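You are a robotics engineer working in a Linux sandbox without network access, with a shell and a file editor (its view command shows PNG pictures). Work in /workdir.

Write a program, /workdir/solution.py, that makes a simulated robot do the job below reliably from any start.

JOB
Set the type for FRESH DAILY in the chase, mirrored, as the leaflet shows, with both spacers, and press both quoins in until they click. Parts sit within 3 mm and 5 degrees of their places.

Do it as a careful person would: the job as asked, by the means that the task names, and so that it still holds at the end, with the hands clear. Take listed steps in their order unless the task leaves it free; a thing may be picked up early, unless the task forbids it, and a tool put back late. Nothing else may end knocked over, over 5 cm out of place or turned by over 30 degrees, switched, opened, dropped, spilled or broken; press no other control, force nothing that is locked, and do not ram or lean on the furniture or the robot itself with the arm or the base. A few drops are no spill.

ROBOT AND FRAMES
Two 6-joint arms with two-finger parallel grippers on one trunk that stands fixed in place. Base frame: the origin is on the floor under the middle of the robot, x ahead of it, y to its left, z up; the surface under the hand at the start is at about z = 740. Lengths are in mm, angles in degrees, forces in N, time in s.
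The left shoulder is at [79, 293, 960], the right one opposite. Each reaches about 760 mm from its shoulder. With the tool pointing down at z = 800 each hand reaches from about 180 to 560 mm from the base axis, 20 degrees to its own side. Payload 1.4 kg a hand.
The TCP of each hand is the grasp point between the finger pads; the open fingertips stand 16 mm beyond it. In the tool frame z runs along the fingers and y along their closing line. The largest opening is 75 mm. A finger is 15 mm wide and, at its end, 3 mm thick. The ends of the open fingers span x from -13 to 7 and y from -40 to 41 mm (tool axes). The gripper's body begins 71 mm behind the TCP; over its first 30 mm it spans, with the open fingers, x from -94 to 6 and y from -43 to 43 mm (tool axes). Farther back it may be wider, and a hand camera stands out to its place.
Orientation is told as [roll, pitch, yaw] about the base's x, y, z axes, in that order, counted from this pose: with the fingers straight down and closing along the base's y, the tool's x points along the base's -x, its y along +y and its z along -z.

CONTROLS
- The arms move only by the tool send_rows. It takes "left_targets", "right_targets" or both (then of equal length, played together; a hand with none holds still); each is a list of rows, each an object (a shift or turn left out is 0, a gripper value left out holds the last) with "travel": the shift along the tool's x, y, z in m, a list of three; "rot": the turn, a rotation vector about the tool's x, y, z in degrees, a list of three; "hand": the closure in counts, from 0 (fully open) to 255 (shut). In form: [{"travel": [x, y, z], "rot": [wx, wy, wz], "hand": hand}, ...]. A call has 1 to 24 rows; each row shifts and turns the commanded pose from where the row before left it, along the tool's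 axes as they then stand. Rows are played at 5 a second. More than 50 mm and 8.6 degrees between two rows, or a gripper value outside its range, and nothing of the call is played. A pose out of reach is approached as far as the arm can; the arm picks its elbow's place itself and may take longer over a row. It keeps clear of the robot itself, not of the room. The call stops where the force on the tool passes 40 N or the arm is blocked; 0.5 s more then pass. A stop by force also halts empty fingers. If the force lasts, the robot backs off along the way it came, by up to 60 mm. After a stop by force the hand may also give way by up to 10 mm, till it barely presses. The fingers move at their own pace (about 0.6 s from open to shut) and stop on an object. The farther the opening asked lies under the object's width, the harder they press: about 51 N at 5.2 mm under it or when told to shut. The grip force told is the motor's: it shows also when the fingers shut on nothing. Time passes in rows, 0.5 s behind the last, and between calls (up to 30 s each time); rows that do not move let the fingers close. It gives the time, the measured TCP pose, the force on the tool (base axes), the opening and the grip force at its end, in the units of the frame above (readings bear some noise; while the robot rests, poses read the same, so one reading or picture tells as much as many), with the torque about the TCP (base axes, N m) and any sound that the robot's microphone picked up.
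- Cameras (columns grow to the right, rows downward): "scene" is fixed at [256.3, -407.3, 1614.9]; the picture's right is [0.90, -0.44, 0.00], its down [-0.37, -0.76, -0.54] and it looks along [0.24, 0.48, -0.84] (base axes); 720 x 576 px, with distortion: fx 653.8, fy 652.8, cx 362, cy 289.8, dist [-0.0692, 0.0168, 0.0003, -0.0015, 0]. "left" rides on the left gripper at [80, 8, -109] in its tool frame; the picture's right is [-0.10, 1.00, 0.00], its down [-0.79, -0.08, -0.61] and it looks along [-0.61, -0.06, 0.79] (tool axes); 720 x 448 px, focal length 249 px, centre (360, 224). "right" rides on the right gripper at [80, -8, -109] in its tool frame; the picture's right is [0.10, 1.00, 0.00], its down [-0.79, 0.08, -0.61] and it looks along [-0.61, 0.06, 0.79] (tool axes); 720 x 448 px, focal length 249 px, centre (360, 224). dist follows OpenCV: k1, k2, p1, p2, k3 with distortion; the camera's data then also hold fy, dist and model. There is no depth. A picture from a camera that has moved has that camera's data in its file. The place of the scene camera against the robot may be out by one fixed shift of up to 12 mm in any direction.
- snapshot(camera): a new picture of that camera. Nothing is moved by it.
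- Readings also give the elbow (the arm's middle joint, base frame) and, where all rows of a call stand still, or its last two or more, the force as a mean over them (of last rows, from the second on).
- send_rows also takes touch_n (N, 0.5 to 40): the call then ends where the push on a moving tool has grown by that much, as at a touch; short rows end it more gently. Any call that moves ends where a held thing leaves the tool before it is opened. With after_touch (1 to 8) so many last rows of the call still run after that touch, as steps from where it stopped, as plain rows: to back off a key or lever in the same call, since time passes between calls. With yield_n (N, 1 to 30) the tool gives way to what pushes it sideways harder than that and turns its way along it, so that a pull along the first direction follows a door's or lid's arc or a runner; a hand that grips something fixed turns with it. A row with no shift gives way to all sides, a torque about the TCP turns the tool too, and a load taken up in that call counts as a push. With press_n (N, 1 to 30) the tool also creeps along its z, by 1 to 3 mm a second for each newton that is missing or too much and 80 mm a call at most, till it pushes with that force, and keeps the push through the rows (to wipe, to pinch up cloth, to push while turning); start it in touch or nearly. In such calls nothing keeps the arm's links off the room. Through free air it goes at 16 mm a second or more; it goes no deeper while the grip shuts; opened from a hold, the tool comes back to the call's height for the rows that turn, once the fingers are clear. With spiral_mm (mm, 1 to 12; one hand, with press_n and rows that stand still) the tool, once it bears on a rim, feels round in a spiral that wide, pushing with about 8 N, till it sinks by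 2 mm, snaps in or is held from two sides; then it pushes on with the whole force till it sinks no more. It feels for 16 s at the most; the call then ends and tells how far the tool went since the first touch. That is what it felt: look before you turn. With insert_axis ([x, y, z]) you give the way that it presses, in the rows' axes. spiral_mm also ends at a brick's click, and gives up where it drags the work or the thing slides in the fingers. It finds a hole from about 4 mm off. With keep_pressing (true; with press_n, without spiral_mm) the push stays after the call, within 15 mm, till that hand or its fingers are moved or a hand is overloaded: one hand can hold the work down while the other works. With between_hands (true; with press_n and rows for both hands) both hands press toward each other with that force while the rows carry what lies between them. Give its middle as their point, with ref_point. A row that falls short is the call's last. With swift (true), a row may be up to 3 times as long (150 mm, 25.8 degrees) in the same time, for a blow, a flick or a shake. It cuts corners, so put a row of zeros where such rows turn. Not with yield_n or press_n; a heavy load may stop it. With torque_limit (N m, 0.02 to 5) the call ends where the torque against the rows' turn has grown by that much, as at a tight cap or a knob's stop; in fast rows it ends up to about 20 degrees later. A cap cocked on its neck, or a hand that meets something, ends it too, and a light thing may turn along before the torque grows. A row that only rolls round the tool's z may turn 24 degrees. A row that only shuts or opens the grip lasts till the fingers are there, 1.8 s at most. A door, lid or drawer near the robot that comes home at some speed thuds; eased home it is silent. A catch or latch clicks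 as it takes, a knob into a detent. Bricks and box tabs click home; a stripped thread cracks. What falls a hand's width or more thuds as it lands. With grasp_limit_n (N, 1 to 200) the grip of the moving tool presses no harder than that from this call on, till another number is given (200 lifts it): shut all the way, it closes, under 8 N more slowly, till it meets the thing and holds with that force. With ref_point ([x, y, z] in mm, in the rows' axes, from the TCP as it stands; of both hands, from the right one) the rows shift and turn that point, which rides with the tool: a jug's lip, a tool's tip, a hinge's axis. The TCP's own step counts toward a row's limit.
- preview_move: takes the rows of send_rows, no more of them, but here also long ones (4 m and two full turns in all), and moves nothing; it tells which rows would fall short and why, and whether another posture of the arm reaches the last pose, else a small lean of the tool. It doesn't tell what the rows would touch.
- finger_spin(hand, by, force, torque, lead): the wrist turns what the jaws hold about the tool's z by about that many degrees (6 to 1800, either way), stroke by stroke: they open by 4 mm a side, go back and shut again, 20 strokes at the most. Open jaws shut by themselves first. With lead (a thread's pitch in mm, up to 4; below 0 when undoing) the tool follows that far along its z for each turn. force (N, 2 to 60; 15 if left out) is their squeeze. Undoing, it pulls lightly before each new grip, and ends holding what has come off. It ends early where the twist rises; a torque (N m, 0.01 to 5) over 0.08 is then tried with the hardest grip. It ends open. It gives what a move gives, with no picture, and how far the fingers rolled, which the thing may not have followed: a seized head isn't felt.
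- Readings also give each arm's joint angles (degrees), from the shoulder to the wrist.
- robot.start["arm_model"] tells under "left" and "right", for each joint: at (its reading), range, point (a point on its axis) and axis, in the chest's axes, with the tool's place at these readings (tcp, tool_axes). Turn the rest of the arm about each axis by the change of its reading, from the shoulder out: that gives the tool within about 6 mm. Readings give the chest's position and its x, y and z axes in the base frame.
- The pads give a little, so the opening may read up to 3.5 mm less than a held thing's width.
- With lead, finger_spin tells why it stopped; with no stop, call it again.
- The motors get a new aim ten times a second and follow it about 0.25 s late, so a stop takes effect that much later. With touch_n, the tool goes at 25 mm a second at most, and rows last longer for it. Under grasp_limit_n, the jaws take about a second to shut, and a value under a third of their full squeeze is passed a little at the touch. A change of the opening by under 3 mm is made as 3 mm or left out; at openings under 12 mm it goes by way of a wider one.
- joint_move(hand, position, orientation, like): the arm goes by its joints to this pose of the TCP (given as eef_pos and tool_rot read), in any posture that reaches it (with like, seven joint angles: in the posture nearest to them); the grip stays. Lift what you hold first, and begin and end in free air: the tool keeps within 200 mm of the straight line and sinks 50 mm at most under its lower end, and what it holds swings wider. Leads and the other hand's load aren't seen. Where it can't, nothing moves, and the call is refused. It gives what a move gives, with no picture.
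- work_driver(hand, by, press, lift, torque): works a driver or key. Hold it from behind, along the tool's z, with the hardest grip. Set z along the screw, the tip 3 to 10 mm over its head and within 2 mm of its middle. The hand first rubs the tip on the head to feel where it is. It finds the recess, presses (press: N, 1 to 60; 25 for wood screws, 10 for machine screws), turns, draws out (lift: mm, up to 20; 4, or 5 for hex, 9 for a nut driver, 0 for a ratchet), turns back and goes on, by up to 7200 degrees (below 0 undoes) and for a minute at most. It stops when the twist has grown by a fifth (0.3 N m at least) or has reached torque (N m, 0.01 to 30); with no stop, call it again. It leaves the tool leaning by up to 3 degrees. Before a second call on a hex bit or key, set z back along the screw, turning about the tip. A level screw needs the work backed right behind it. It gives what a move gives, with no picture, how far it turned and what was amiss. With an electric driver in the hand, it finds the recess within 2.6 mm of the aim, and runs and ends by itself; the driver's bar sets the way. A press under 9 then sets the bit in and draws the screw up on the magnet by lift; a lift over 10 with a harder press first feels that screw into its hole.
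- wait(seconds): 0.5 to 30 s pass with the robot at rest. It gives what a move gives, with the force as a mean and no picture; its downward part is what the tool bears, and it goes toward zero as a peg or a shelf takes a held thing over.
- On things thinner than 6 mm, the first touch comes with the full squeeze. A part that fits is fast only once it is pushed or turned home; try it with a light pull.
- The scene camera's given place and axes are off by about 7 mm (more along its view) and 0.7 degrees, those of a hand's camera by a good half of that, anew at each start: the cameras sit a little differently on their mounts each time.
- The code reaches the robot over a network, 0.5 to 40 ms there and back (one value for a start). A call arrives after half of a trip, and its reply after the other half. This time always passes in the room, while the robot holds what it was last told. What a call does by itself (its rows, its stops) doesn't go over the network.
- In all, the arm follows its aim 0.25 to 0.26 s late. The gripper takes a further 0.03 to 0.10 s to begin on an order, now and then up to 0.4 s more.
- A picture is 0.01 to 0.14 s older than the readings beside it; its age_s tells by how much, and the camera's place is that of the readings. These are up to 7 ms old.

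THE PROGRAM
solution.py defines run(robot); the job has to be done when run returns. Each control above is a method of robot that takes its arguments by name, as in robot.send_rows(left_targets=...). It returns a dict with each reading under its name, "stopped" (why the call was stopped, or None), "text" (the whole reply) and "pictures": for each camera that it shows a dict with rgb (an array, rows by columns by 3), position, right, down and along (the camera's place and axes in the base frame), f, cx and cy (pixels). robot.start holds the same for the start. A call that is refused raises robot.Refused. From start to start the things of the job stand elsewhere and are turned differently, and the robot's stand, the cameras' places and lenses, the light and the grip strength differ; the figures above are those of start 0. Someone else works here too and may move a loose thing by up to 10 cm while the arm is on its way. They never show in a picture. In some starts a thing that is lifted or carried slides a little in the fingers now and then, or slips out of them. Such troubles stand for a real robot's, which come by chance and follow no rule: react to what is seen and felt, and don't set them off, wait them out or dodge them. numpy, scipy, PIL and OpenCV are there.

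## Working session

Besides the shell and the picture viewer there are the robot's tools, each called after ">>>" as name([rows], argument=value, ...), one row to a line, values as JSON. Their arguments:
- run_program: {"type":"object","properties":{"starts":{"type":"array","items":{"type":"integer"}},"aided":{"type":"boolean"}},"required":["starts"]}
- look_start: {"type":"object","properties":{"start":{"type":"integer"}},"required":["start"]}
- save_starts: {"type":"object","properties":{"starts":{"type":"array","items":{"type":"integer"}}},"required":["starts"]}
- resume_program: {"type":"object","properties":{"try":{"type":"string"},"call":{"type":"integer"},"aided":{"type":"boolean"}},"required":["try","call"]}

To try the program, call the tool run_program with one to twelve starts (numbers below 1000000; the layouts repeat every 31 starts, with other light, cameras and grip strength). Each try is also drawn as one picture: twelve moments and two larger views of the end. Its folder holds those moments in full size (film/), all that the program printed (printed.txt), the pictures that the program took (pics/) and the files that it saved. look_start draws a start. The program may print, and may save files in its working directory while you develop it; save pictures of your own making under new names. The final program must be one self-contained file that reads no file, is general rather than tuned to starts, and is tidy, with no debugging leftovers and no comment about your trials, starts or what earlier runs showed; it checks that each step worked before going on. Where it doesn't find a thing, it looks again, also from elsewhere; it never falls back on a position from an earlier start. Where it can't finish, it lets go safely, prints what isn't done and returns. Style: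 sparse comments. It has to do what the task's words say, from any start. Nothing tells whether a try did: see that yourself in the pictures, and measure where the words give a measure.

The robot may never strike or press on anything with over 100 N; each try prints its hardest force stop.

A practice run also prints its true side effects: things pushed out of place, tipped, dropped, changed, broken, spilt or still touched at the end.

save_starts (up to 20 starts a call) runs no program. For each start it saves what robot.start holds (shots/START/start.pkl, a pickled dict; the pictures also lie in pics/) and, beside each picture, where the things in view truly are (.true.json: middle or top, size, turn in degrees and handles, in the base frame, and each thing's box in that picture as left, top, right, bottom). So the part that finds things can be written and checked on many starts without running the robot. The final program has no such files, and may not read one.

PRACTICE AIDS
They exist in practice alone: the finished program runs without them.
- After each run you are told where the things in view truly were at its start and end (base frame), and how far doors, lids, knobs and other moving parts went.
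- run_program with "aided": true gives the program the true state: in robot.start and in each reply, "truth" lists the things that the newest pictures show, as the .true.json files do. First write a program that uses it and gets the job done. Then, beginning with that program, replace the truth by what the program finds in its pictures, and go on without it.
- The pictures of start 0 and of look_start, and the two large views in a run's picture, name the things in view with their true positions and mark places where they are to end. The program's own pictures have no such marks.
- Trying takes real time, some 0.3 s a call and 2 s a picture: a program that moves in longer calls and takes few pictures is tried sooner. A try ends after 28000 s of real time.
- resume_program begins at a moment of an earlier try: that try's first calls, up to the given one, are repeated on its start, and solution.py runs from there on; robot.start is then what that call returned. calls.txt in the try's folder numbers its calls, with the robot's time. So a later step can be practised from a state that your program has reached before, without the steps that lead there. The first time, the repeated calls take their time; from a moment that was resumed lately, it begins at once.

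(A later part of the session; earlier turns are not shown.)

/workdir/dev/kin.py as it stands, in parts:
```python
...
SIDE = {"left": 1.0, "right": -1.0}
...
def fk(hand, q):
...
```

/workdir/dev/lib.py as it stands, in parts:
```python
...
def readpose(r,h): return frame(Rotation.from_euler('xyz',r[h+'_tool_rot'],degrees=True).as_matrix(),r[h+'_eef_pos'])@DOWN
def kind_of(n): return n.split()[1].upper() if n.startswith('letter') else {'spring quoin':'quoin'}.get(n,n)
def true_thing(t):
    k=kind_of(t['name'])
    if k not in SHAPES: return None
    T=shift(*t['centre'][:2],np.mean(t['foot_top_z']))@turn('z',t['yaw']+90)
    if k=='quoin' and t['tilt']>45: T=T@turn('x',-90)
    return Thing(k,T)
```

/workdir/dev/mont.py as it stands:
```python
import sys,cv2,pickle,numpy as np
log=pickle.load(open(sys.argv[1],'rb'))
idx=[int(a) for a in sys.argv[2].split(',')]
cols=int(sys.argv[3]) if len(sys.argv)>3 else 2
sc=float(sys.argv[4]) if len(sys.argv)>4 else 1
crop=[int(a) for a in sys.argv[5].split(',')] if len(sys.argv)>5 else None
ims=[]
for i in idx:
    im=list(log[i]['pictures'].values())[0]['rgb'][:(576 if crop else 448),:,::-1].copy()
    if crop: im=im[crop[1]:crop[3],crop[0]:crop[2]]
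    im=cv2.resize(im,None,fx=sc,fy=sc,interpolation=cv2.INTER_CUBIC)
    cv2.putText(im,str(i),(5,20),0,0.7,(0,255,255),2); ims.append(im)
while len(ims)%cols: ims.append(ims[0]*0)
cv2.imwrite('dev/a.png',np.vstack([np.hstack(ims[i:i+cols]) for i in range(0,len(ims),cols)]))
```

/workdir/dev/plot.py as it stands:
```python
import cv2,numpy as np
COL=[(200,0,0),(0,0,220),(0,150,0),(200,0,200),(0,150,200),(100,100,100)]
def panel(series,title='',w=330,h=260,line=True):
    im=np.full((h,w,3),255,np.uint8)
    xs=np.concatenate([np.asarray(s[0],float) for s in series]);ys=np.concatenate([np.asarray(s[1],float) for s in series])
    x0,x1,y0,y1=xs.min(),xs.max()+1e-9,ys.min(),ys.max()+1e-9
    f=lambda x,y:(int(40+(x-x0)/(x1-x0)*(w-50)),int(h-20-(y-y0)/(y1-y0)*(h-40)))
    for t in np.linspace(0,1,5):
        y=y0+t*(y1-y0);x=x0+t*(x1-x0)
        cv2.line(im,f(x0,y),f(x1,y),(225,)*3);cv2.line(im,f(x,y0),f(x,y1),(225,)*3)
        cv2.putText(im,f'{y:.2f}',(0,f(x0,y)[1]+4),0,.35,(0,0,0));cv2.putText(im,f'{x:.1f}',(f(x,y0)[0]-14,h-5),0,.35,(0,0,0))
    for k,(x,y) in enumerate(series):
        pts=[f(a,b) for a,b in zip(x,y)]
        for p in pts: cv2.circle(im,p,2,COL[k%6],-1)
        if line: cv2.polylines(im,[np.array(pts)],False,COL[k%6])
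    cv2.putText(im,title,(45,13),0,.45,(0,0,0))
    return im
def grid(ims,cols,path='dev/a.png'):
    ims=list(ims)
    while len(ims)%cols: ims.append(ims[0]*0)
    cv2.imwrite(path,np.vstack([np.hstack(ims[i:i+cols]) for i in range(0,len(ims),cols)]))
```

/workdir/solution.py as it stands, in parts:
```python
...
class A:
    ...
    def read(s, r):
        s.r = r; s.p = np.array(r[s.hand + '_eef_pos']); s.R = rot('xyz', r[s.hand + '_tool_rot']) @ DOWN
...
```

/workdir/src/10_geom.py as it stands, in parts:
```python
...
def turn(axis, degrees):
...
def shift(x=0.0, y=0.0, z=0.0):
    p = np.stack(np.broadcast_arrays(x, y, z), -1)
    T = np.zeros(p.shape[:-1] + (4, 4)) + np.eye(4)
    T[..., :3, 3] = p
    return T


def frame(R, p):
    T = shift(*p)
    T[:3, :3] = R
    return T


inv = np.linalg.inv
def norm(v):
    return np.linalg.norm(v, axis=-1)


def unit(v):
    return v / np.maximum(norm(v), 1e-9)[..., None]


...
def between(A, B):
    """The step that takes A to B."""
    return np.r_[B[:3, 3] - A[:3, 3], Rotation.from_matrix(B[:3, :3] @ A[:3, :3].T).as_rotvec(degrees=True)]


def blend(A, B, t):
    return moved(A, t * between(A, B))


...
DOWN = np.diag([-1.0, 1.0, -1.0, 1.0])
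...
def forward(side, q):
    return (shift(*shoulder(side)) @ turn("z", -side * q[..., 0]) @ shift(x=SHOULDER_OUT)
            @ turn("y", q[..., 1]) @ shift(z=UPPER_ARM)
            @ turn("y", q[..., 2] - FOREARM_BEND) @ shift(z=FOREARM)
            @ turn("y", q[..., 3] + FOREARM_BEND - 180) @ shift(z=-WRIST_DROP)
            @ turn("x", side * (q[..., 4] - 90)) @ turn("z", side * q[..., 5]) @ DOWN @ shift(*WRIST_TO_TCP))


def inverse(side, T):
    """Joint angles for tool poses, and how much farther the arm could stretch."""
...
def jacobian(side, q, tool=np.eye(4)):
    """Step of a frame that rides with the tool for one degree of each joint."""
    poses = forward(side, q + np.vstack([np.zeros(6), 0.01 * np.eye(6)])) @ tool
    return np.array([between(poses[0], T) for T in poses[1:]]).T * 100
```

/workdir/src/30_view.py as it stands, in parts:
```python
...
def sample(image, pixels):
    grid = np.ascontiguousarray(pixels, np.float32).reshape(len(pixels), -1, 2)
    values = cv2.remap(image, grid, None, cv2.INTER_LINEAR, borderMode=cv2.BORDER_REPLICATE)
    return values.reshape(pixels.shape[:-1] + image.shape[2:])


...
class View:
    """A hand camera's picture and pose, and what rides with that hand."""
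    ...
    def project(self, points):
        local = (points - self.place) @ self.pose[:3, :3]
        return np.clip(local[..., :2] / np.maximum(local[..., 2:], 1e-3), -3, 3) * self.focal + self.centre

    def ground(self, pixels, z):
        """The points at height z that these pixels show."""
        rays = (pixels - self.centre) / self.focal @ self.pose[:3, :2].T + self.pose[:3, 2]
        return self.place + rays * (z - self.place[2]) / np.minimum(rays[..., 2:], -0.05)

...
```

View /workdir/dev/a.png

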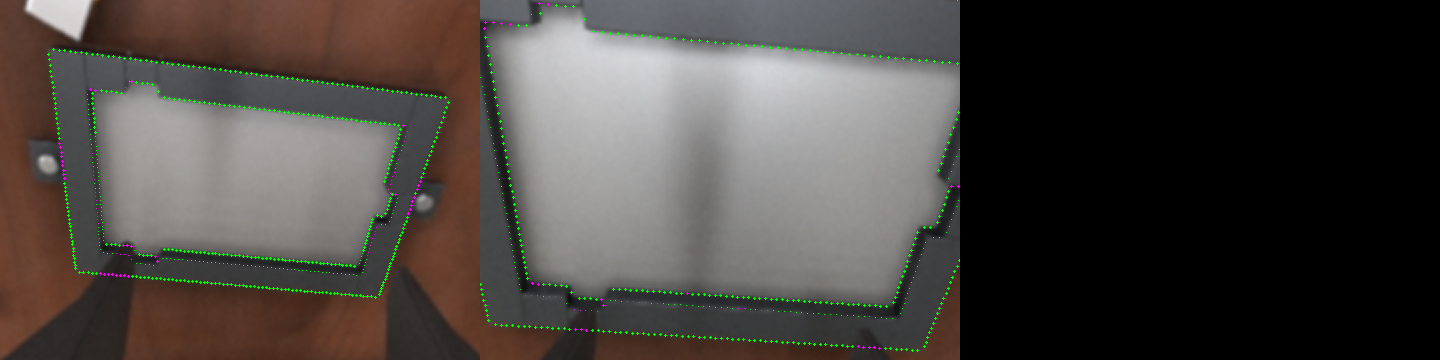

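```bash
cd /workdir; ls runs/008_start0 runs/008_start0/pics | head -14; head -5 runs/008_start0/calls.txt | cut -c1-150; cat > dev/t.py <<'E'
from lib import *
names={};far=[];fk=[]
for s in range(31):
    d=pickle.load(open(f'shots/{s}/start.pkl','rb'))
    for h in SIDE: fk.append(between(readpose(d,h),forward(SIDE[h],np.delete(d[h+'_joint angles'],2))))
    for c in ('scene','left','right'):
        for t in json.load(open(f'shots/{s}/pics/000_{c}.true.json'))['things']:
            if not true_thing(t): names.setdefault(t['name'],[]).append((s,t))
            elif c=='scene': far.append((round(min(norm(np.array(t['centre'][:2])-[60,300*k]) for k in (1,-1))),s,kind_of(t['name'])))
for k,v in names.items(): print(k,len(v),v[0])
print(sorted(far)[::-1][:25],sorted(far)[:4]);print(np.mean(fk,0),np.std(fk,0))
E
python3 dev/t.py; python3 dev/mont.py runs/005_start28/log.pkl 11,12,13,15,16,17 3 0.7
```

```text
runs/008_start0:
calls.txt
film
film.png
log.pkl
pics
printed.txt
solution.py

runs/008_start0/pics:
000_left.json
000_left.png
000_right.json
000_right.png
1 2.4 s send_rows
2 3.6 s joint_move
3 4.3 s send_rows
4 5.1 s send_rows
5 5.1 s snapshot
green work t-shirt 9 (8, {'name': 'green work t-shirt', 'centre': [585.0, 503.0, 781.0], 'corners': [[571.0, 390.0, 769.0], [725.0, 501.0, 742.0], [590.0, 622.0, 747.0], [445.0, 545.0, 752.0]], 'top_z': 881.0, 'own_corners': [[449.0, 547.0, 742.0], [585.0, 521.0, 741.0], [499.0, 426.0, 743.0], [515.0, 581.0, 741.0]], 'lies_open': 0.13, 'neck': [724.0, 494.0, 749.0], 'box': [2, 435, 166, 587]})
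[(692, 29, 'R'), (667, 26, 'Y'), (667, 26, 'H'), (659, 20, 'quoin'), (652, 23, 'E'), (650, 20, 'F'), (649, 24, 'F'), (637, 6, 'A'), (634, 26, 'R'), (634, 23, 'R'), (634, 8, 'Y'), (628, 3, 'A'), (624, 11, 'quoin'), (622, 11, 'Y'), (619, 0, 'S'), (617, 29, 'I'), (616, 0, 'E'), (609, 29, 'Y'), (606, 24, 'Y'), (606, 13, 'F'), (606, 10, 'E'), (603, 2, 'A'), (601, 10, 'A'), (596, 23, 'I'), (596, 11, 'R')] [(174, 28, 'H'), (185, 30, 'P'), (192, 22, 'P'), (192, 28, 'P')]
[-0.02  0.14 -0.    0.01 -0.    0.02] [0.26 0.19 0.19 0.04 0.05 0.04]
```

View /workdir/dev/a.png

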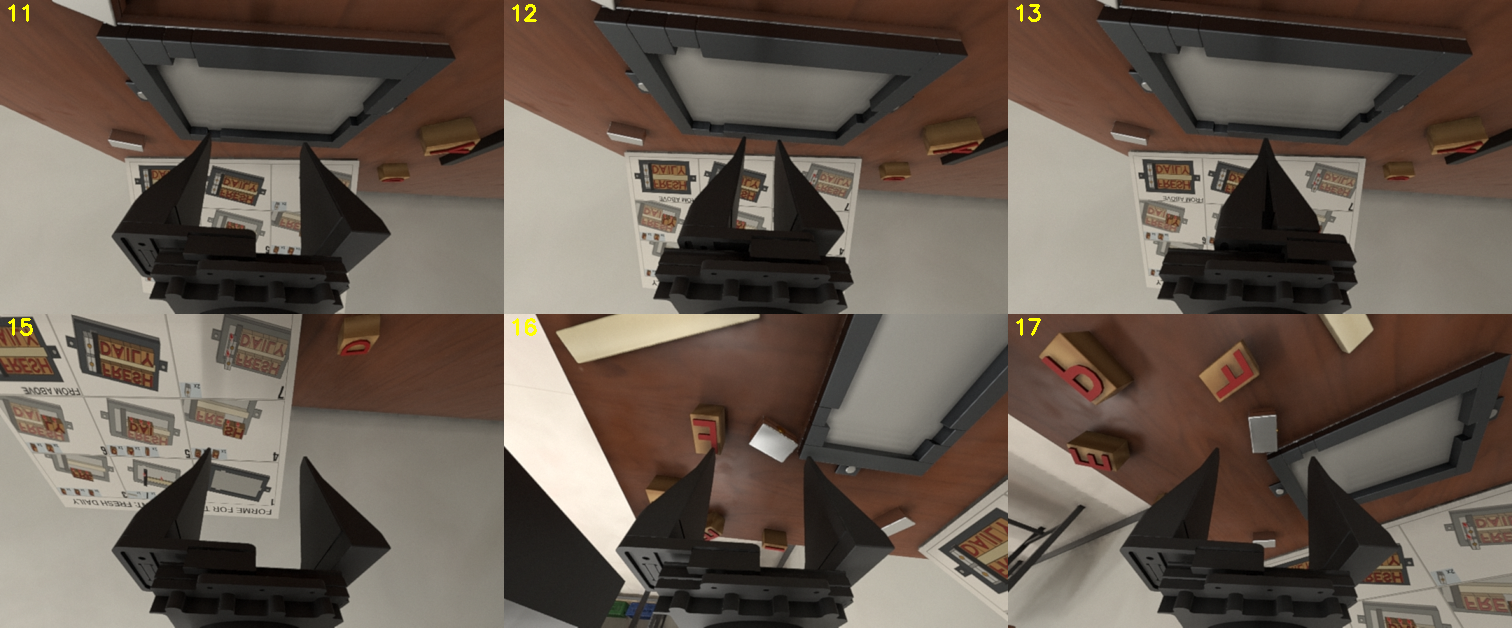

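```bash
cd /workdir; cat > dev/t.py <<'E'
from lib import *
log=pickle.load(open('runs/005_start28/log.pkl','rb'));v=View(log[14]['pictures']['right']);del log
a,b=v.ground(np.array([[143.,82],[606,92]]),741);u=unit(b-a);print(a,b,norm(b-a))
ray=lambda p:v.ground(np.array([p],float),0)[0]-v.place
e=unit(np.cross(np.cross(ray((143,82)),ray((204,282))),np.cross(ray((606,92)),ray((508,270)))));e*=np.sign(e[2]);print(e,np.degrees(np.arccos(e[2])))
e=unit(e-u*(e@u))
X,Y=np.meshgrid(np.arange(150,-5,-.2),np.arange(100,0,-.2))
im=sample(v.image,v.project(a+X[...,None]*u+Y[...,None]*e))
cv2.imwrite('dev/a.png',(im[...,::-1]*1.4).clip(0,255))
E
python3 dev/t.py
```

```text
[ 637.63 -326.    741.  ] [577.5   95.71 741.  ] 425.97774380670114
[ 0.62 -0.    0.79] 38.06510289034036[ WARN:0@0.304] global loadsave.cpp:1063 imwrite_ Unsupported depth image for selected encoder is fallbacked to CV_8U.
```

View /workdir/dev/a.png

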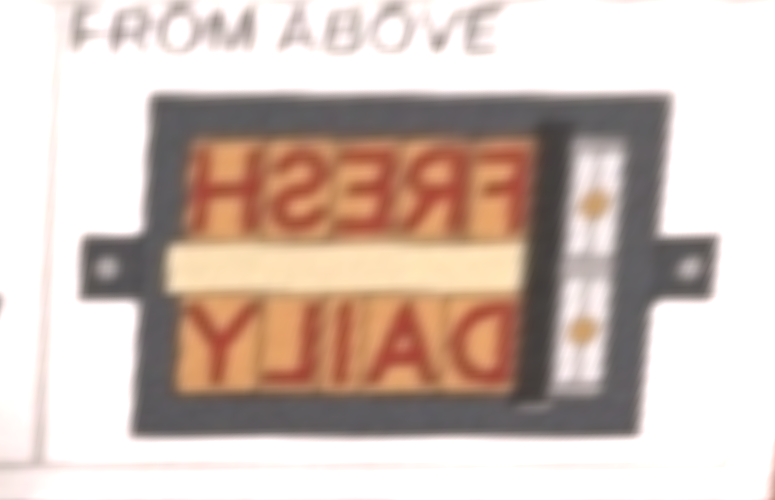

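```bash
cd /workdir; sed -n '/^def run/,$p' dev/ex2.py | head -40; python3 - <<'E'
import pickle
l=pickle.load(open('runs/007_start3/log.pkl','rb'));print(len(l),type(l[0]));x=l[5]
print([type(a) for a in x] if not isinstance(x,dict) else x.keys());print(str(x)[:1500])
E
```

```text
def run(robot):
    L, R = A(robot, 'left'), A(robot, 'right')
    L.go([250, 420, 950], DOWN)
    R.go([480, -100, 900], rot('y', -25) @ DOWN)
    R.go([540, -100, 900], rot('y', -30) @ DOWN)
    q0 = ik('right', R.cp, R.cR)[0]
    out = []
    def do(tag, qs):
        r = R.rows(qs); out.append((tag, np.array(qs), R.q(), np.delete(r['right_joint angles'], 2), R.p, r['right_force']))
    do('init', [q0 - 3, q0 - 3, q0 - 3])
    for k in range(70): do('up', [q0 - 3 + 0.1 * k + 1.5 * (k > 5)] * 2)
    for k in range(70): do('down', [q0 + 5.4 - 0.1 * k - 1.5 * (k > 5)] * 2)
    rng = np.random.default_rng(0)
    for sg in (1, -1):
        for k in range(25):
            q = R.q(); do('pulse', [q + sg * (0.6 + 0.08 * k) * np.array([.5, 1, 1, 1, .7, .7]), q, q])
    for k in range(60):
        q = R.q(); d = rng.uniform(0.5, 3, 6) * np.array([.5, 1, 1, 1, .7, .7]) * np.sign(q0 - q + rng.normal(0, 1, 6))
        do('step', [q + d] * 3)
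    pickle.dump(out, open('log.pkl', 'wb'))
251 <class 'tuple'>
[<class 'str'>, <class 'numpy.ndarray'>, <class 'numpy.ndarray'>, <class 'numpy.ndarray'>, <class 'numpy.ndarray'>, <class 'list'>]
('up', array([[22.09380206, 38.51665393, 66.26629977, 39.73763051, 99.45698307,
        19.11312393],
       [22.09380206, 38.51665393, 66.26629977, 39.73763051, 99.45698307,
        19.11312393]]), array([22.14092196, 39.41978983, 67.22707782, 40.2218957 , 99.92450987,
       19.32517712]), array([22.2, 39.4, 67.2, 40.2, 99.9, 19.4]), array([ 562. , -111.2,  927.3]), [1.6, 0.3, -0.7])
```

```bash
cd /workdir; cat > dev/t.py <<'E'
from lib import *
for s in (3,20):
    l=pickle.load(open(f'runs/007_start{s}/log.pkl','rb'));A=[];b=[]
    for tag,qs,q,qr,p,F in l:
        J=jacobian(-1,q);J=np.vstack([J[:3]/1000*57.3,J[3:]]);M=inv(J.T)[:3]
        A.append(np.c_[M*np.radians(q-qs[-1]),np.eye(3)]);b.append(F)
    A=np.vstack(A);b=np.concatenate(b);x=np.linalg.lstsq(A,b,rcond=None)[0];print(x,np.std(A@x-b),np.std(b))
    st=[(l[i][2]-l[i-1][2],l[i][1][-1]-l[i][2]) for i in range(len(l)) if l[i][0]=='step'];d,e=np.array(st).transpose(1,0,2)
    for sg in (1,-1): print([f'{e[sg*d[:,j]>.2,j].mean():.2f}±{e[sg*d[:,j]>.2,j].std():.2f}' for j in range(6)])
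E
python3 dev/t.py
```

```text
[ 46.29  29.55  22.54 -12.04   3.26   3.11  -0.67  -0.37  -0.29] 1.8600258125552134 2.763029467089087
['0.24±0.14', '1.34±0.29', '1.13±0.36', '0.91±0.30', '0.81±0.16', '0.63±0.17']
['-0.36±0.16', '-2.04±0.43', '-0.70±0.59', '-1.53±0.47', '-0.79±0.16', '-0.61±0.15']
[ 35.54  27.67  19.63 -11.67  12.9    7.41  -1.55  -0.66  -0.52] 2.006843533342114 2.8809611187051476
['0.27±0.14', '1.20±0.81', '1.17±0.55', '0.54±0.75', '0.99±0.32', '0.71±0.19']
['-0.26±0.19', '-2.09±0.59', '-0.34±0.79', '-1.50±0.47', '-0.93±0.29', '-0.84±0.16']
```

```bash
cd /workdir; cat > dev/t.py <<'E'
from lib import *
ims=[]
for s in (20,):
    l=pickle.load(open(f'runs/007_start{s}/log.pkl','rb'))
    st=[(l[i][2]-l[i-1][2],l[i][1][-1]-l[i][2]) for i in range(len(l)) if l[i][0]=='step'];d,e=np.array(st).transpose(1,0,2)
    for j in range(5): ims.append(panel([(d[:,j]+e[:,j],d[:,j])],f'J{j+1} asked vs moved',line=False,w=310,h=230))
    st=np.array([(x[1][-1],x[2]) for x in l if x[0] in('up','down')])
    for j in range(5): ims.append(panel([(np.arange(140),st[:,0,j]-st[:,1,j])],f'J{j+1} cmd-q',w=310,h=230))
    st=np.array([(l[i][1][0]-l[i-1][2],l[i][2]-l[i-1][2]) for i in range(len(l)) if l[i][0]=='pulse'])
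    for j in range(5): ims.append(panel([(st[:,0,j],st[:,1,j])],f'J{j+1} pulse',line=False,w=310,h=230))
grid(ims,5)
E
python3 dev/t.py
```

```text
(no output)
```

View /workdir/dev/a.png

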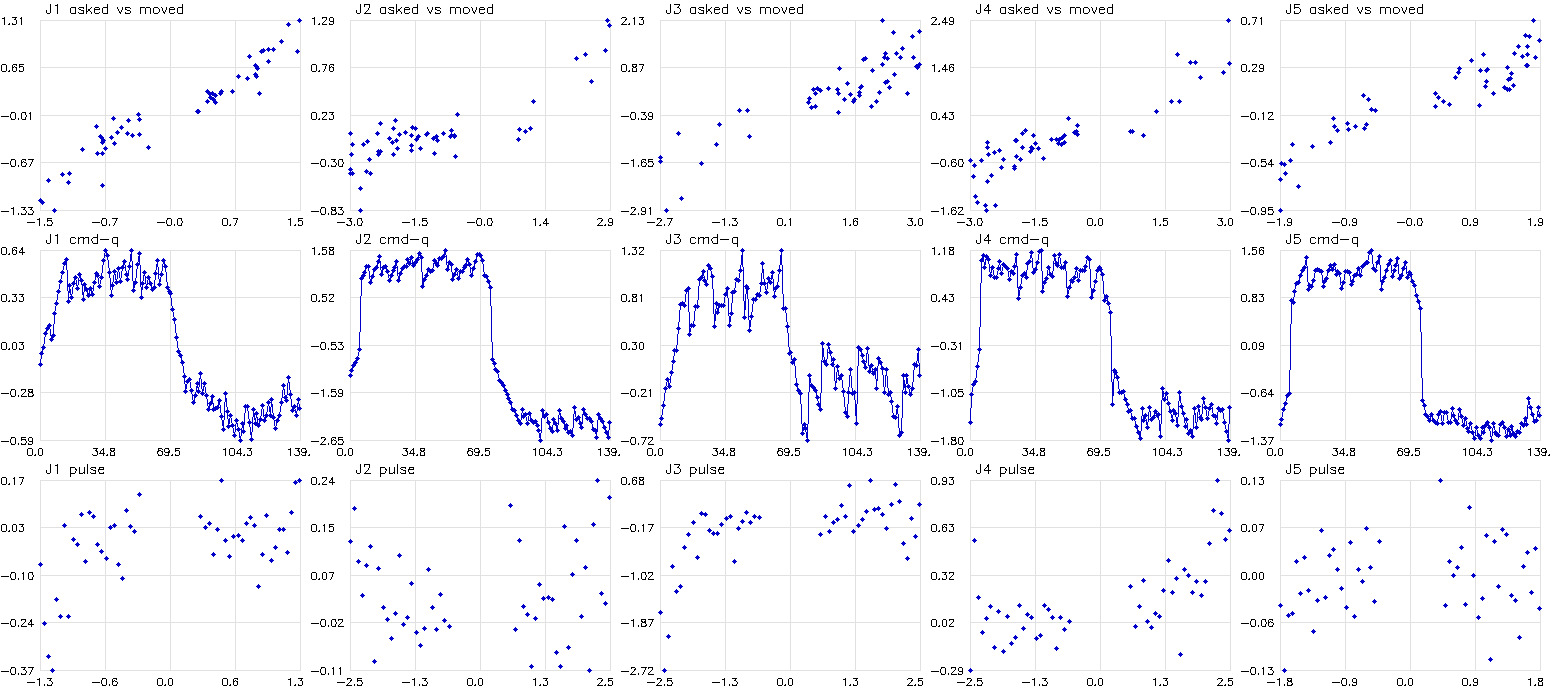

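```bash
cd /workdir; cat > dev/ex4.py <<'E'
import pickle
def run(robot):
    side=-1;out=[]
    def rd(r):
        q=np.delete(r['right_joint angles'],2);T=frame(Rotation.from_euler('xyz',r['right_tool_rot'],degrees=True).as_matrix(),r['right_eef_pos'])@DOWN
        return q,T
    def jm(h,T): return robot.joint_move(hand=h,position=T[:3,3].tolist(),orientation=Rotation.from_matrix((T@DOWN)[:3,:3]).as_euler('xyz',degrees=True).tolist())
    jm('left',shift(280,420,960)@DOWN)
    T=shift(540,-100,860)@turn('y',-25)@DOWN if robot.start['right_eef_pos'][0]>0 else 0
    T=shift(500,-100,850)@turn('y',-22)@DOWN
    r=jm('right',T);cmd=[inverse(side,T)[0]];q0=cmd[0];cur=[rd(r)[0]]
    def do(tag,qs):
        rows=[]
        for q in qs:
            A,B=forward(side,cmd[0]),forward(side,q);d=between(A,B);n=int(max(1,np.ceil(norm(d[:3])/48),np.ceil(norm(d[3:])/8.4)))
            for i in range(n):
                e=between(np.eye(4),inv(blend(A,B,i/n))@blend(A,B,(i+1)/n));rows.append(dict(travel=(e[:3]/1000).tolist(),rot=e[3:].tolist()))
            cmd[0]=q
        r=robot.send_rows(right_targets=rows);q,T=rd(r);cur[0]=q;out.append((tag,np.array(qs),q,T))
    mid=np.array([0,-.45,.25,-.25,0,0]);half=np.array([.35,1.7,.6,1.15,.9,.7])
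    do('init',[q0+mid]*3)
    for js in ([1,4],[3,0],[2,5]):
        m=np.zeros(6);m[js]=1
        for sg in (1,-1):
            base=cur[0]+mid;do('rest',[base]*2)
            for k in range(36): do(('ramp',js[0],sg),[base+sg*m*(half*.6+.06*k)]*2)
        for width in (1,2):
          for sg in (1,-1):
            for k in range(14):
                base=cur[0]+mid;do(('pulse',js[0],sg,width),[base+sg*m*(half+.12*k/width)]*width+[base])
    pickle.dump(out,open('log.pkl','wb'))
E
cat src/10_geom.py dev/ex4.py > solution.py
```

```text
(no output)
```

>>> run_program(starts=[3,20], aided=true)

```text
start 3: the program ran to its end; ended at 386 s after 393 calls; force stops 0; side effects: none; picture: runs/009_start3/film.png
truly, at the start (base frame, mm): letter f block middle [601.0, -206.0, 754.0], turned 85.0 degrees; letter r block middle [582.0, 275.0, 754.0], turned -88.0 degrees; letter e block middle [489.0, -245.0, 754.0], turned 123.0 degrees; letter s block middle [396.0, 43.0, 754.0], turned -80.0 degrees; letter h block middle [404.0, 120.0, 754.0], turned 132.0 degrees; letter d block middle [354.0, 308.0, 754.0], turned -113.0 degrees; letter a block middle [685.0, 243.0, 754.0], turned -154.0 degrees; letter i block middle [549.0, -270.0, 754.0], turned 141.0 degrees; letter l block middle [460.0, -15.0, 754.0], turned -72.0 degrees; letter y block middle [597.0, 200.0, 754.0], turned 66.0 degrees; long spacer middle [416.0, -147.0, 746.0], turned -178.0 degrees; short spacer middle [408.0, -42.0, 746.0], turned -171.0 degrees; spring quoin middle [496.0, -70.0, 749.0], turned 2.0 degrees; spring quoin middle [521.0, -144.0, 749.0], turned 75.0 degrees; letter t block middle [470.0, 207.0, 754.0], turned -96.0 degrees; letter p block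 middle [395.0, -198.0, 754.0], turned -90.0 degrees
truly, at the end (base frame, mm): letter f block middle [601.0, -206.0, 754.0], turned 85.0 degrees; letter r block middle [582.0, 275.0, 754.0], turned -88.0 degrees; letter e block middle [489.0, -245.0, 754.0], turned 123.0 degrees; letter s block middle [396.0, 43.0, 754.0], turned -80.0 degrees; letter h block middle [404.0, 120.0, 754.0], turned 132.0 degrees; letter d block middle [354.0, 308.0, 754.0], turned -113.0 degrees; letter a block middle [685.0, 243.0, 754.0], turned -154.0 degrees; letter i block middle [549.0, -270.0, 754.0], turned 141.0 degrees; letter l block middle [460.0, -15.0, 754.0], turned -72.0 degrees; letter y block middle [597.0, 200.0, 754.0], turned 66.0 degrees; long spacer middle [416.0, -147.0, 746.0], turned -178.0 degrees; short spacer middle [408.0, -42.0, 746.0], turned -171.0 degrees; spring quoin middle [496.0, -70.0, 749.0], turned 2.0 degrees; spring quoin middle [521.0, -144.0, 749.0], turned 75.0 degrees; letter p block middle [395.0, -198.0, 754.0], turned -90.0 degrees; letter t block middle [470.0, 207.0, 754.0], turned -96.0 degrees

start 20: the program ran to its end; ended at 382 s after 393 calls; force stops 0; side effects: none; picture: runs/009_start20/film.png
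truly, at the start (base frame, mm): letter f block middle [704.0, -215.0, 754.0], turned 79.0 degrees; letter r block middle [559.0, 189.0, 754.0], turned 78.0 degrees; letter e block middle [583.0, -211.0, 754.0], turned -77.0 degrees; letter s block middle [525.0, 106.0, 754.0], turned 20.0 degrees; letter h block middle [586.0, 320.0, 754.0], turned 98.0 degrees; letter d block middle [378.0, -36.0, 754.0], turned -24.0 degrees; letter a block middle [469.0, 99.0, 754.0], turned 143.0 degrees; letter i block middle [378.0, -156.0, 754.0], turned 95.0 degrees; letter l block middle [361.0, 238.0, 754.0], turned 75.0 degrees; letter y block middle [494.0, 344.0, 754.0], turned -120.0 degrees; long spacer middle [495.0, -166.0, 746.0], turned -110.0 degrees; short spacer middle [462.0, -12.0, 746.0], turned -38.0 degrees; spring quoin middle [681.0, -80.0, 749.0], turned -13.0 degrees; spring quoin middle [502.0, -284.0, 749.0], turned -103.0 degrees; letter t block middle [470.0, 207.0, 754.0], turned -96.0 degrees; letter p block middle [395.0, -198.0, 754.0], turned -90.0 degrees
truly, at the end (base frame, mm): letter f block middle [704.0, -215.0, 754.0], turned 79.0 degrees; letter r block middle [559.0, 189.0, 754.0], turned 78.0 degrees; letter e block middle [583.0, -211.0, 754.0], turned -77.0 degrees; letter s block middle [525.0, 106.0, 754.0], turned 20.0 degrees; letter h block middle [586.0, 320.0, 754.0], turned 98.0 degrees; letter d block middle [378.0, -36.0, 754.0], turned -24.0 degrees; letter a block middle [469.0, 99.0, 754.0], turned 143.0 degrees; letter i block middle [378.0, -156.0, 754.0], turned 95.0 degrees; letter l block middle [361.0, 238.0, 754.0], turned 75.0 degrees; letter y block middle [494.0, 344.0, 754.0], turned -120.0 degrees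; long spacer middle [495.0, -166.0, 746.0], turned -110.0 degrees; short spacer middle [462.0, -12.0, 746.0], turned -38.0 degrees; spring quoin middle [681.0, -80.0, 749.0], turned -13.0 degrees; spring quoin middle [502.0, -284.0, 749.0], turned -103.0 degrees; letter p block middle [395.0, -198.0, 754.0], turned -90.0 degrees; letter t block middle [470.0, 207.0, 754.0], turned -96.0 degrees
```

```bash
cd /workdir; cat > dev/t.py <<'E'
from lib import *
ims=[[],[]]
L={s:pickle.load(open(f'runs/009_start{s}/log.pkl','rb')) for s in (3,20)}
for j,g in enumerate((3,1,2,3,1,2)):
    a=[];b=[]
    for s,l in L.items():
        st=np.array([(x[1][-1][j],x[2][j]) for x in l if x[0][:2]==('ramp',g)]);st-=st[0,1];a.append(st.T)
        for w in (1,2): b.append(np.array([(l[i][1][0][j]-l[i-1][2][j],l[i][2][j]-l[i-1][2][j]) for i in range(len(l)) if l[i][0][:2]==('pulse',g) and l[i][0][3]==w]).T)
    ims[0].append(panel(a,f'J{j+1} cmd vs q',w=270,h=260));ims[1].append(panel(b,'pulse',w=270,h=260,line=False))
grid(ims[0]+ims[1],6)
l=L[3];print(np.array([np.r_[x[2],x[3][:3,3]] for x in l[2:12]]))
E
python3 dev/t.py
```

```text
[[ 25.8  40.5  78.4  41.7  98.5  23.  492.4 -99.3 853.9]
 [ 25.8  40.6  78.4  41.8  98.5  23.1 492.4 -99.2 853.8]
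 [ 25.9  40.5  78.4  41.8  98.5  23.1 492.  -98.8 853.8]
 [ 25.9  40.6  78.4  41.8  98.5  23.1 492.1 -99.  853.8]
 [ 25.9  40.6  78.4  41.8  98.5  23.1 492.1 -98.9 853.7]
 [ 25.9  40.6  78.4  41.8  98.5  23.1 492.1 -99.  853.6]
 [ 25.8  40.6  78.4  41.8  98.5  23.1 492.1 -99.1 853.6]
 [ 25.8  40.6  78.4  41.7  98.5  23.1 492.4 -99.3 853.3]
 [ 25.8  40.6  78.4  41.7  98.5  23.1 492.4 -99.4 853.2]
 [ 25.8  40.6  78.3  41.8  98.7  23.1 492.5 -99.5 853.1]]
```

View /workdir/dev/a.png

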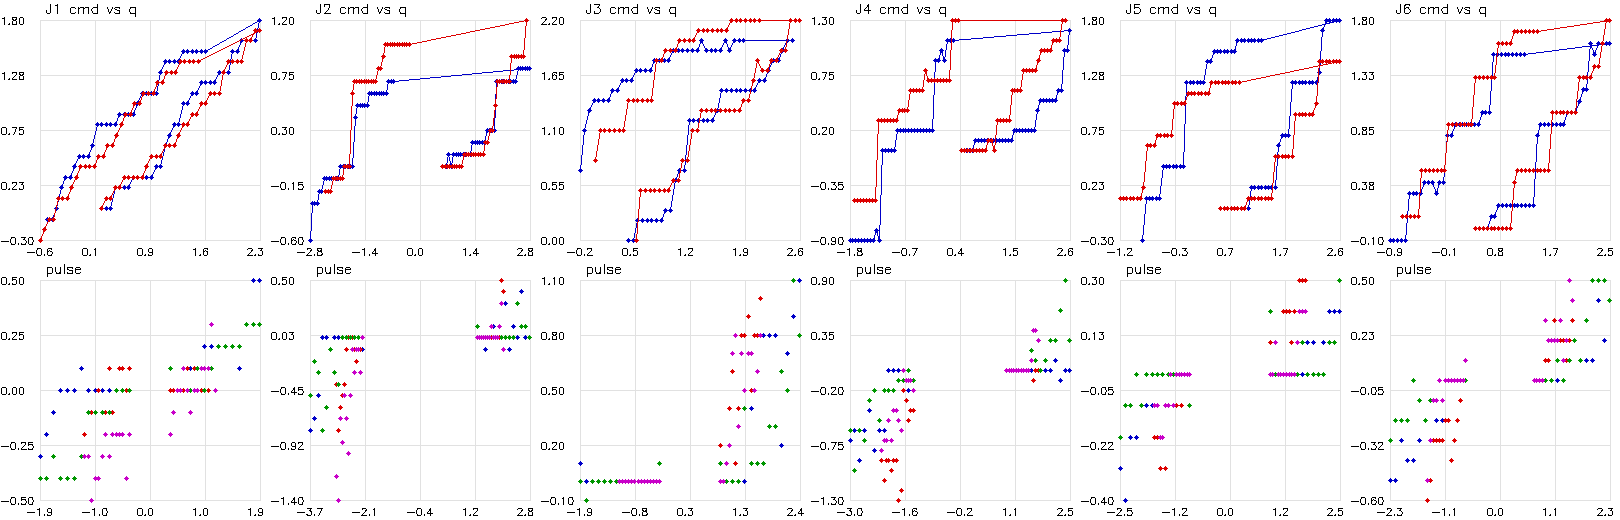

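```bash
cd /workdir; python3 - <<'E'
s=open('dev/ex4.py').read()
a=s.index("    for js in");b=s.index("    pickle.dump")
s=s[:a]+'''    rng=np.random.default_rng(1);alt=np.array([1,1,-1,1,1,1]);half=np.array([.35,1.85,.6,1.3,1.05,.8])
    extra=np.array([1.2,1.2,1.2,1.1,1.5,1.3])
    for k in range(20):
        for tag in 'ABCDE':
            d=rng.uniform(.1,.8,6)*np.sign(q0-cur[0]+rng.normal(0,.7,6));t=cur[0]+d
            if tag=='A': qs=[t+mid+half*np.sign(d)]*3
            if tag=='B': qs=[t+mid+alt*(-1)**i*(half+extra*a) for i,a in enumerate(np.linspace(1,0,10))]+[t+mid]
            if tag=='C': qs=[t+mid+alt*(-1)**i*(half+extra*a) for i,a in enumerate(np.linspace(1.8,0,12))]+[t+mid]
            if tag=='D': qs=[t+mid+alt*(-1)**i*(half+extra*a) for i,a in enumerate(np.linspace(.6,-.2,6)) for _ in (0,1)]+[t+mid]
            if tag=='E': qs=[t+mid+np.sign(d)*(-1)**i*(half+extra*a) for i,a in enumerate(np.linspace(1,0.2,5))]+[t+mid]
            do((tag,t,d),qs)
'''+s[b:]
open('dev/ex4.py','w').write(s)
E
cat src/10_geom.py dev/ex4.py > solution.py
```

```text
(no output)
```

>>> run_program(starts=[20], aided=true)

```text
start 20: the program ran to its end; ended at 266 s after 103 calls; force stops 0; side effects: none; picture: runs/010_start20/film.png
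truly, at the start (base frame, mm): letter f block middle [704.0, -215.0, 754.0], turned 79.0 degrees; letter r block middle [559.0, 189.0, 754.0], turned 78.0 degrees; letter e block middle [583.0, -211.0, 754.0], turned -77.0 degrees; letter s block middle [525.0, 106.0, 754.0], turned 20.0 degrees; letter h block middle [586.0, 320.0, 754.0], turned 98.0 degrees; letter d block middle [378.0, -36.0, 754.0], turned -24.0 degrees; letter a block middle [469.0, 99.0, 754.0], turned 143.0 degrees; letter i block middle [378.0, -156.0, 754.0], turned 95.0 degrees; letter l block middle [361.0, 238.0, 754.0], turned 75.0 degrees; letter y block middle [494.0, 344.0, 754.0], turned -120.0 degrees; long spacer middle [495.0, -166.0, 746.0], turned -110.0 degrees; short spacer middle [462.0, -12.0, 746.0], turned -38.0 degrees; spring quoin middle [681.0, -80.0, 749.0], turned -13.0 degrees; spring quoin middle [502.0, -284.0, 749.0], turned -103.0 degrees; letter t block middle [470.0, 207.0, 754.0], turned -96.0 degrees; letter p block middle [395.0, -198.0, 754.0], turned -90.0 degrees
truly, at the end (base frame, mm): letter f block middle [704.0, -215.0, 754.0], turned 79.0 degrees; letter r block middle [559.0, 189.0, 754.0], turned 78.0 degrees; letter e block middle [583.0, -211.0, 754.0], turned -77.0 degrees; letter s block middle [525.0, 106.0, 754.0], turned 20.0 degrees; letter h block middle [586.0, 320.0, 754.0], turned 98.0 degrees; letter d block middle [378.0, -36.0, 754.0], turned -24.0 degrees; letter a block middle [469.0, 99.0, 754.0], turned 143.0 degrees; letter i block middle [378.0, -156.0, 754.0], turned 95.0 degrees; letter l block middle [361.0, 238.0, 754.0], turned 75.0 degrees; letter y block middle [494.0, 344.0, 754.0], turned -120.0 degrees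; long spacer middle [495.0, -166.0, 746.0], turned -110.0 degrees; short spacer middle [462.0, -12.0, 746.0], turned -38.0 degrees; spring quoin middle [681.0, -80.0, 749.0], turned -13.0 degrees; spring quoin middle [502.0, -284.0, 749.0], turned -103.0 degrees; letter p block middle [395.0, -198.0, 754.0], turned -90.0 degrees; letter t block middle [470.0, 207.0, 754.0], turned -96.0 degrees
```

```bash
cd /workdir; cat > dev/t.py <<'E'
from lib import *
l=pickle.load(open(sorted(glob.glob('runs/*/log.pkl'))[-1],'rb'))[1:]
for tag in sorted({x[0][0] for x in l}):
    e=np.array([x[2]-x[0][1] for x in l if x[0][0]==tag]);d=np.array([x[0][2] for x in l if x[0][0]==tag])
    print(tag,'mean',e.mean(0),'std',e.std(0),'along',((e-e.mean(0))*np.sign(d)).mean(0),'xyz',(e@jacobian(-1,l[0][2]).T).std(0)[:3])
E
python3 dev/t.py
```

```text
A mean [ 0.12 -0.09  0.36  0.05  0.04  0.13] std [0.13 0.4  0.23 0.29 0.16 0.19] along [ 0.03  0.16  0.    0.09 -0.11  0.04] xyz [1.55 1.24 2.75]
B mean [ 0.08 -0.04  0.49 -0.11  0.19  0.13] std [0.11 0.18 0.3  0.23 0.24 0.19] along [-0.01 -0.07  0.   -0.11 -0.19 -0.12] xyz [1.15 1.02 1.14]
C mean [ 0.18 -0.53  0.78 -0.33  0.17  0.14] std [0.11 0.2  0.36 0.23 0.06 0.12] along [-0.03 -0.01  0.    0.07 -0.02 -0.05] xyz [1.18 0.89 1.2 ]
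D mean [ 0.1  -0.32  0.74 -0.36  0.05  0.12] std [0.17 0.2  0.3  0.24 0.12 0.24] along [-0.04  0.05  0.    0.06 -0.06  0.06] xyz [1.25 1.41 1.57]
E mean [ 0.11 -0.3   0.52 -0.22 -0.    0.11] std [0.16 0.18 0.32 0.2  0.09 0.14] along [ 0.05  0.02 -0.    0.03  0.03 -0.06] xyz [1.04 1.26 1.35]
```

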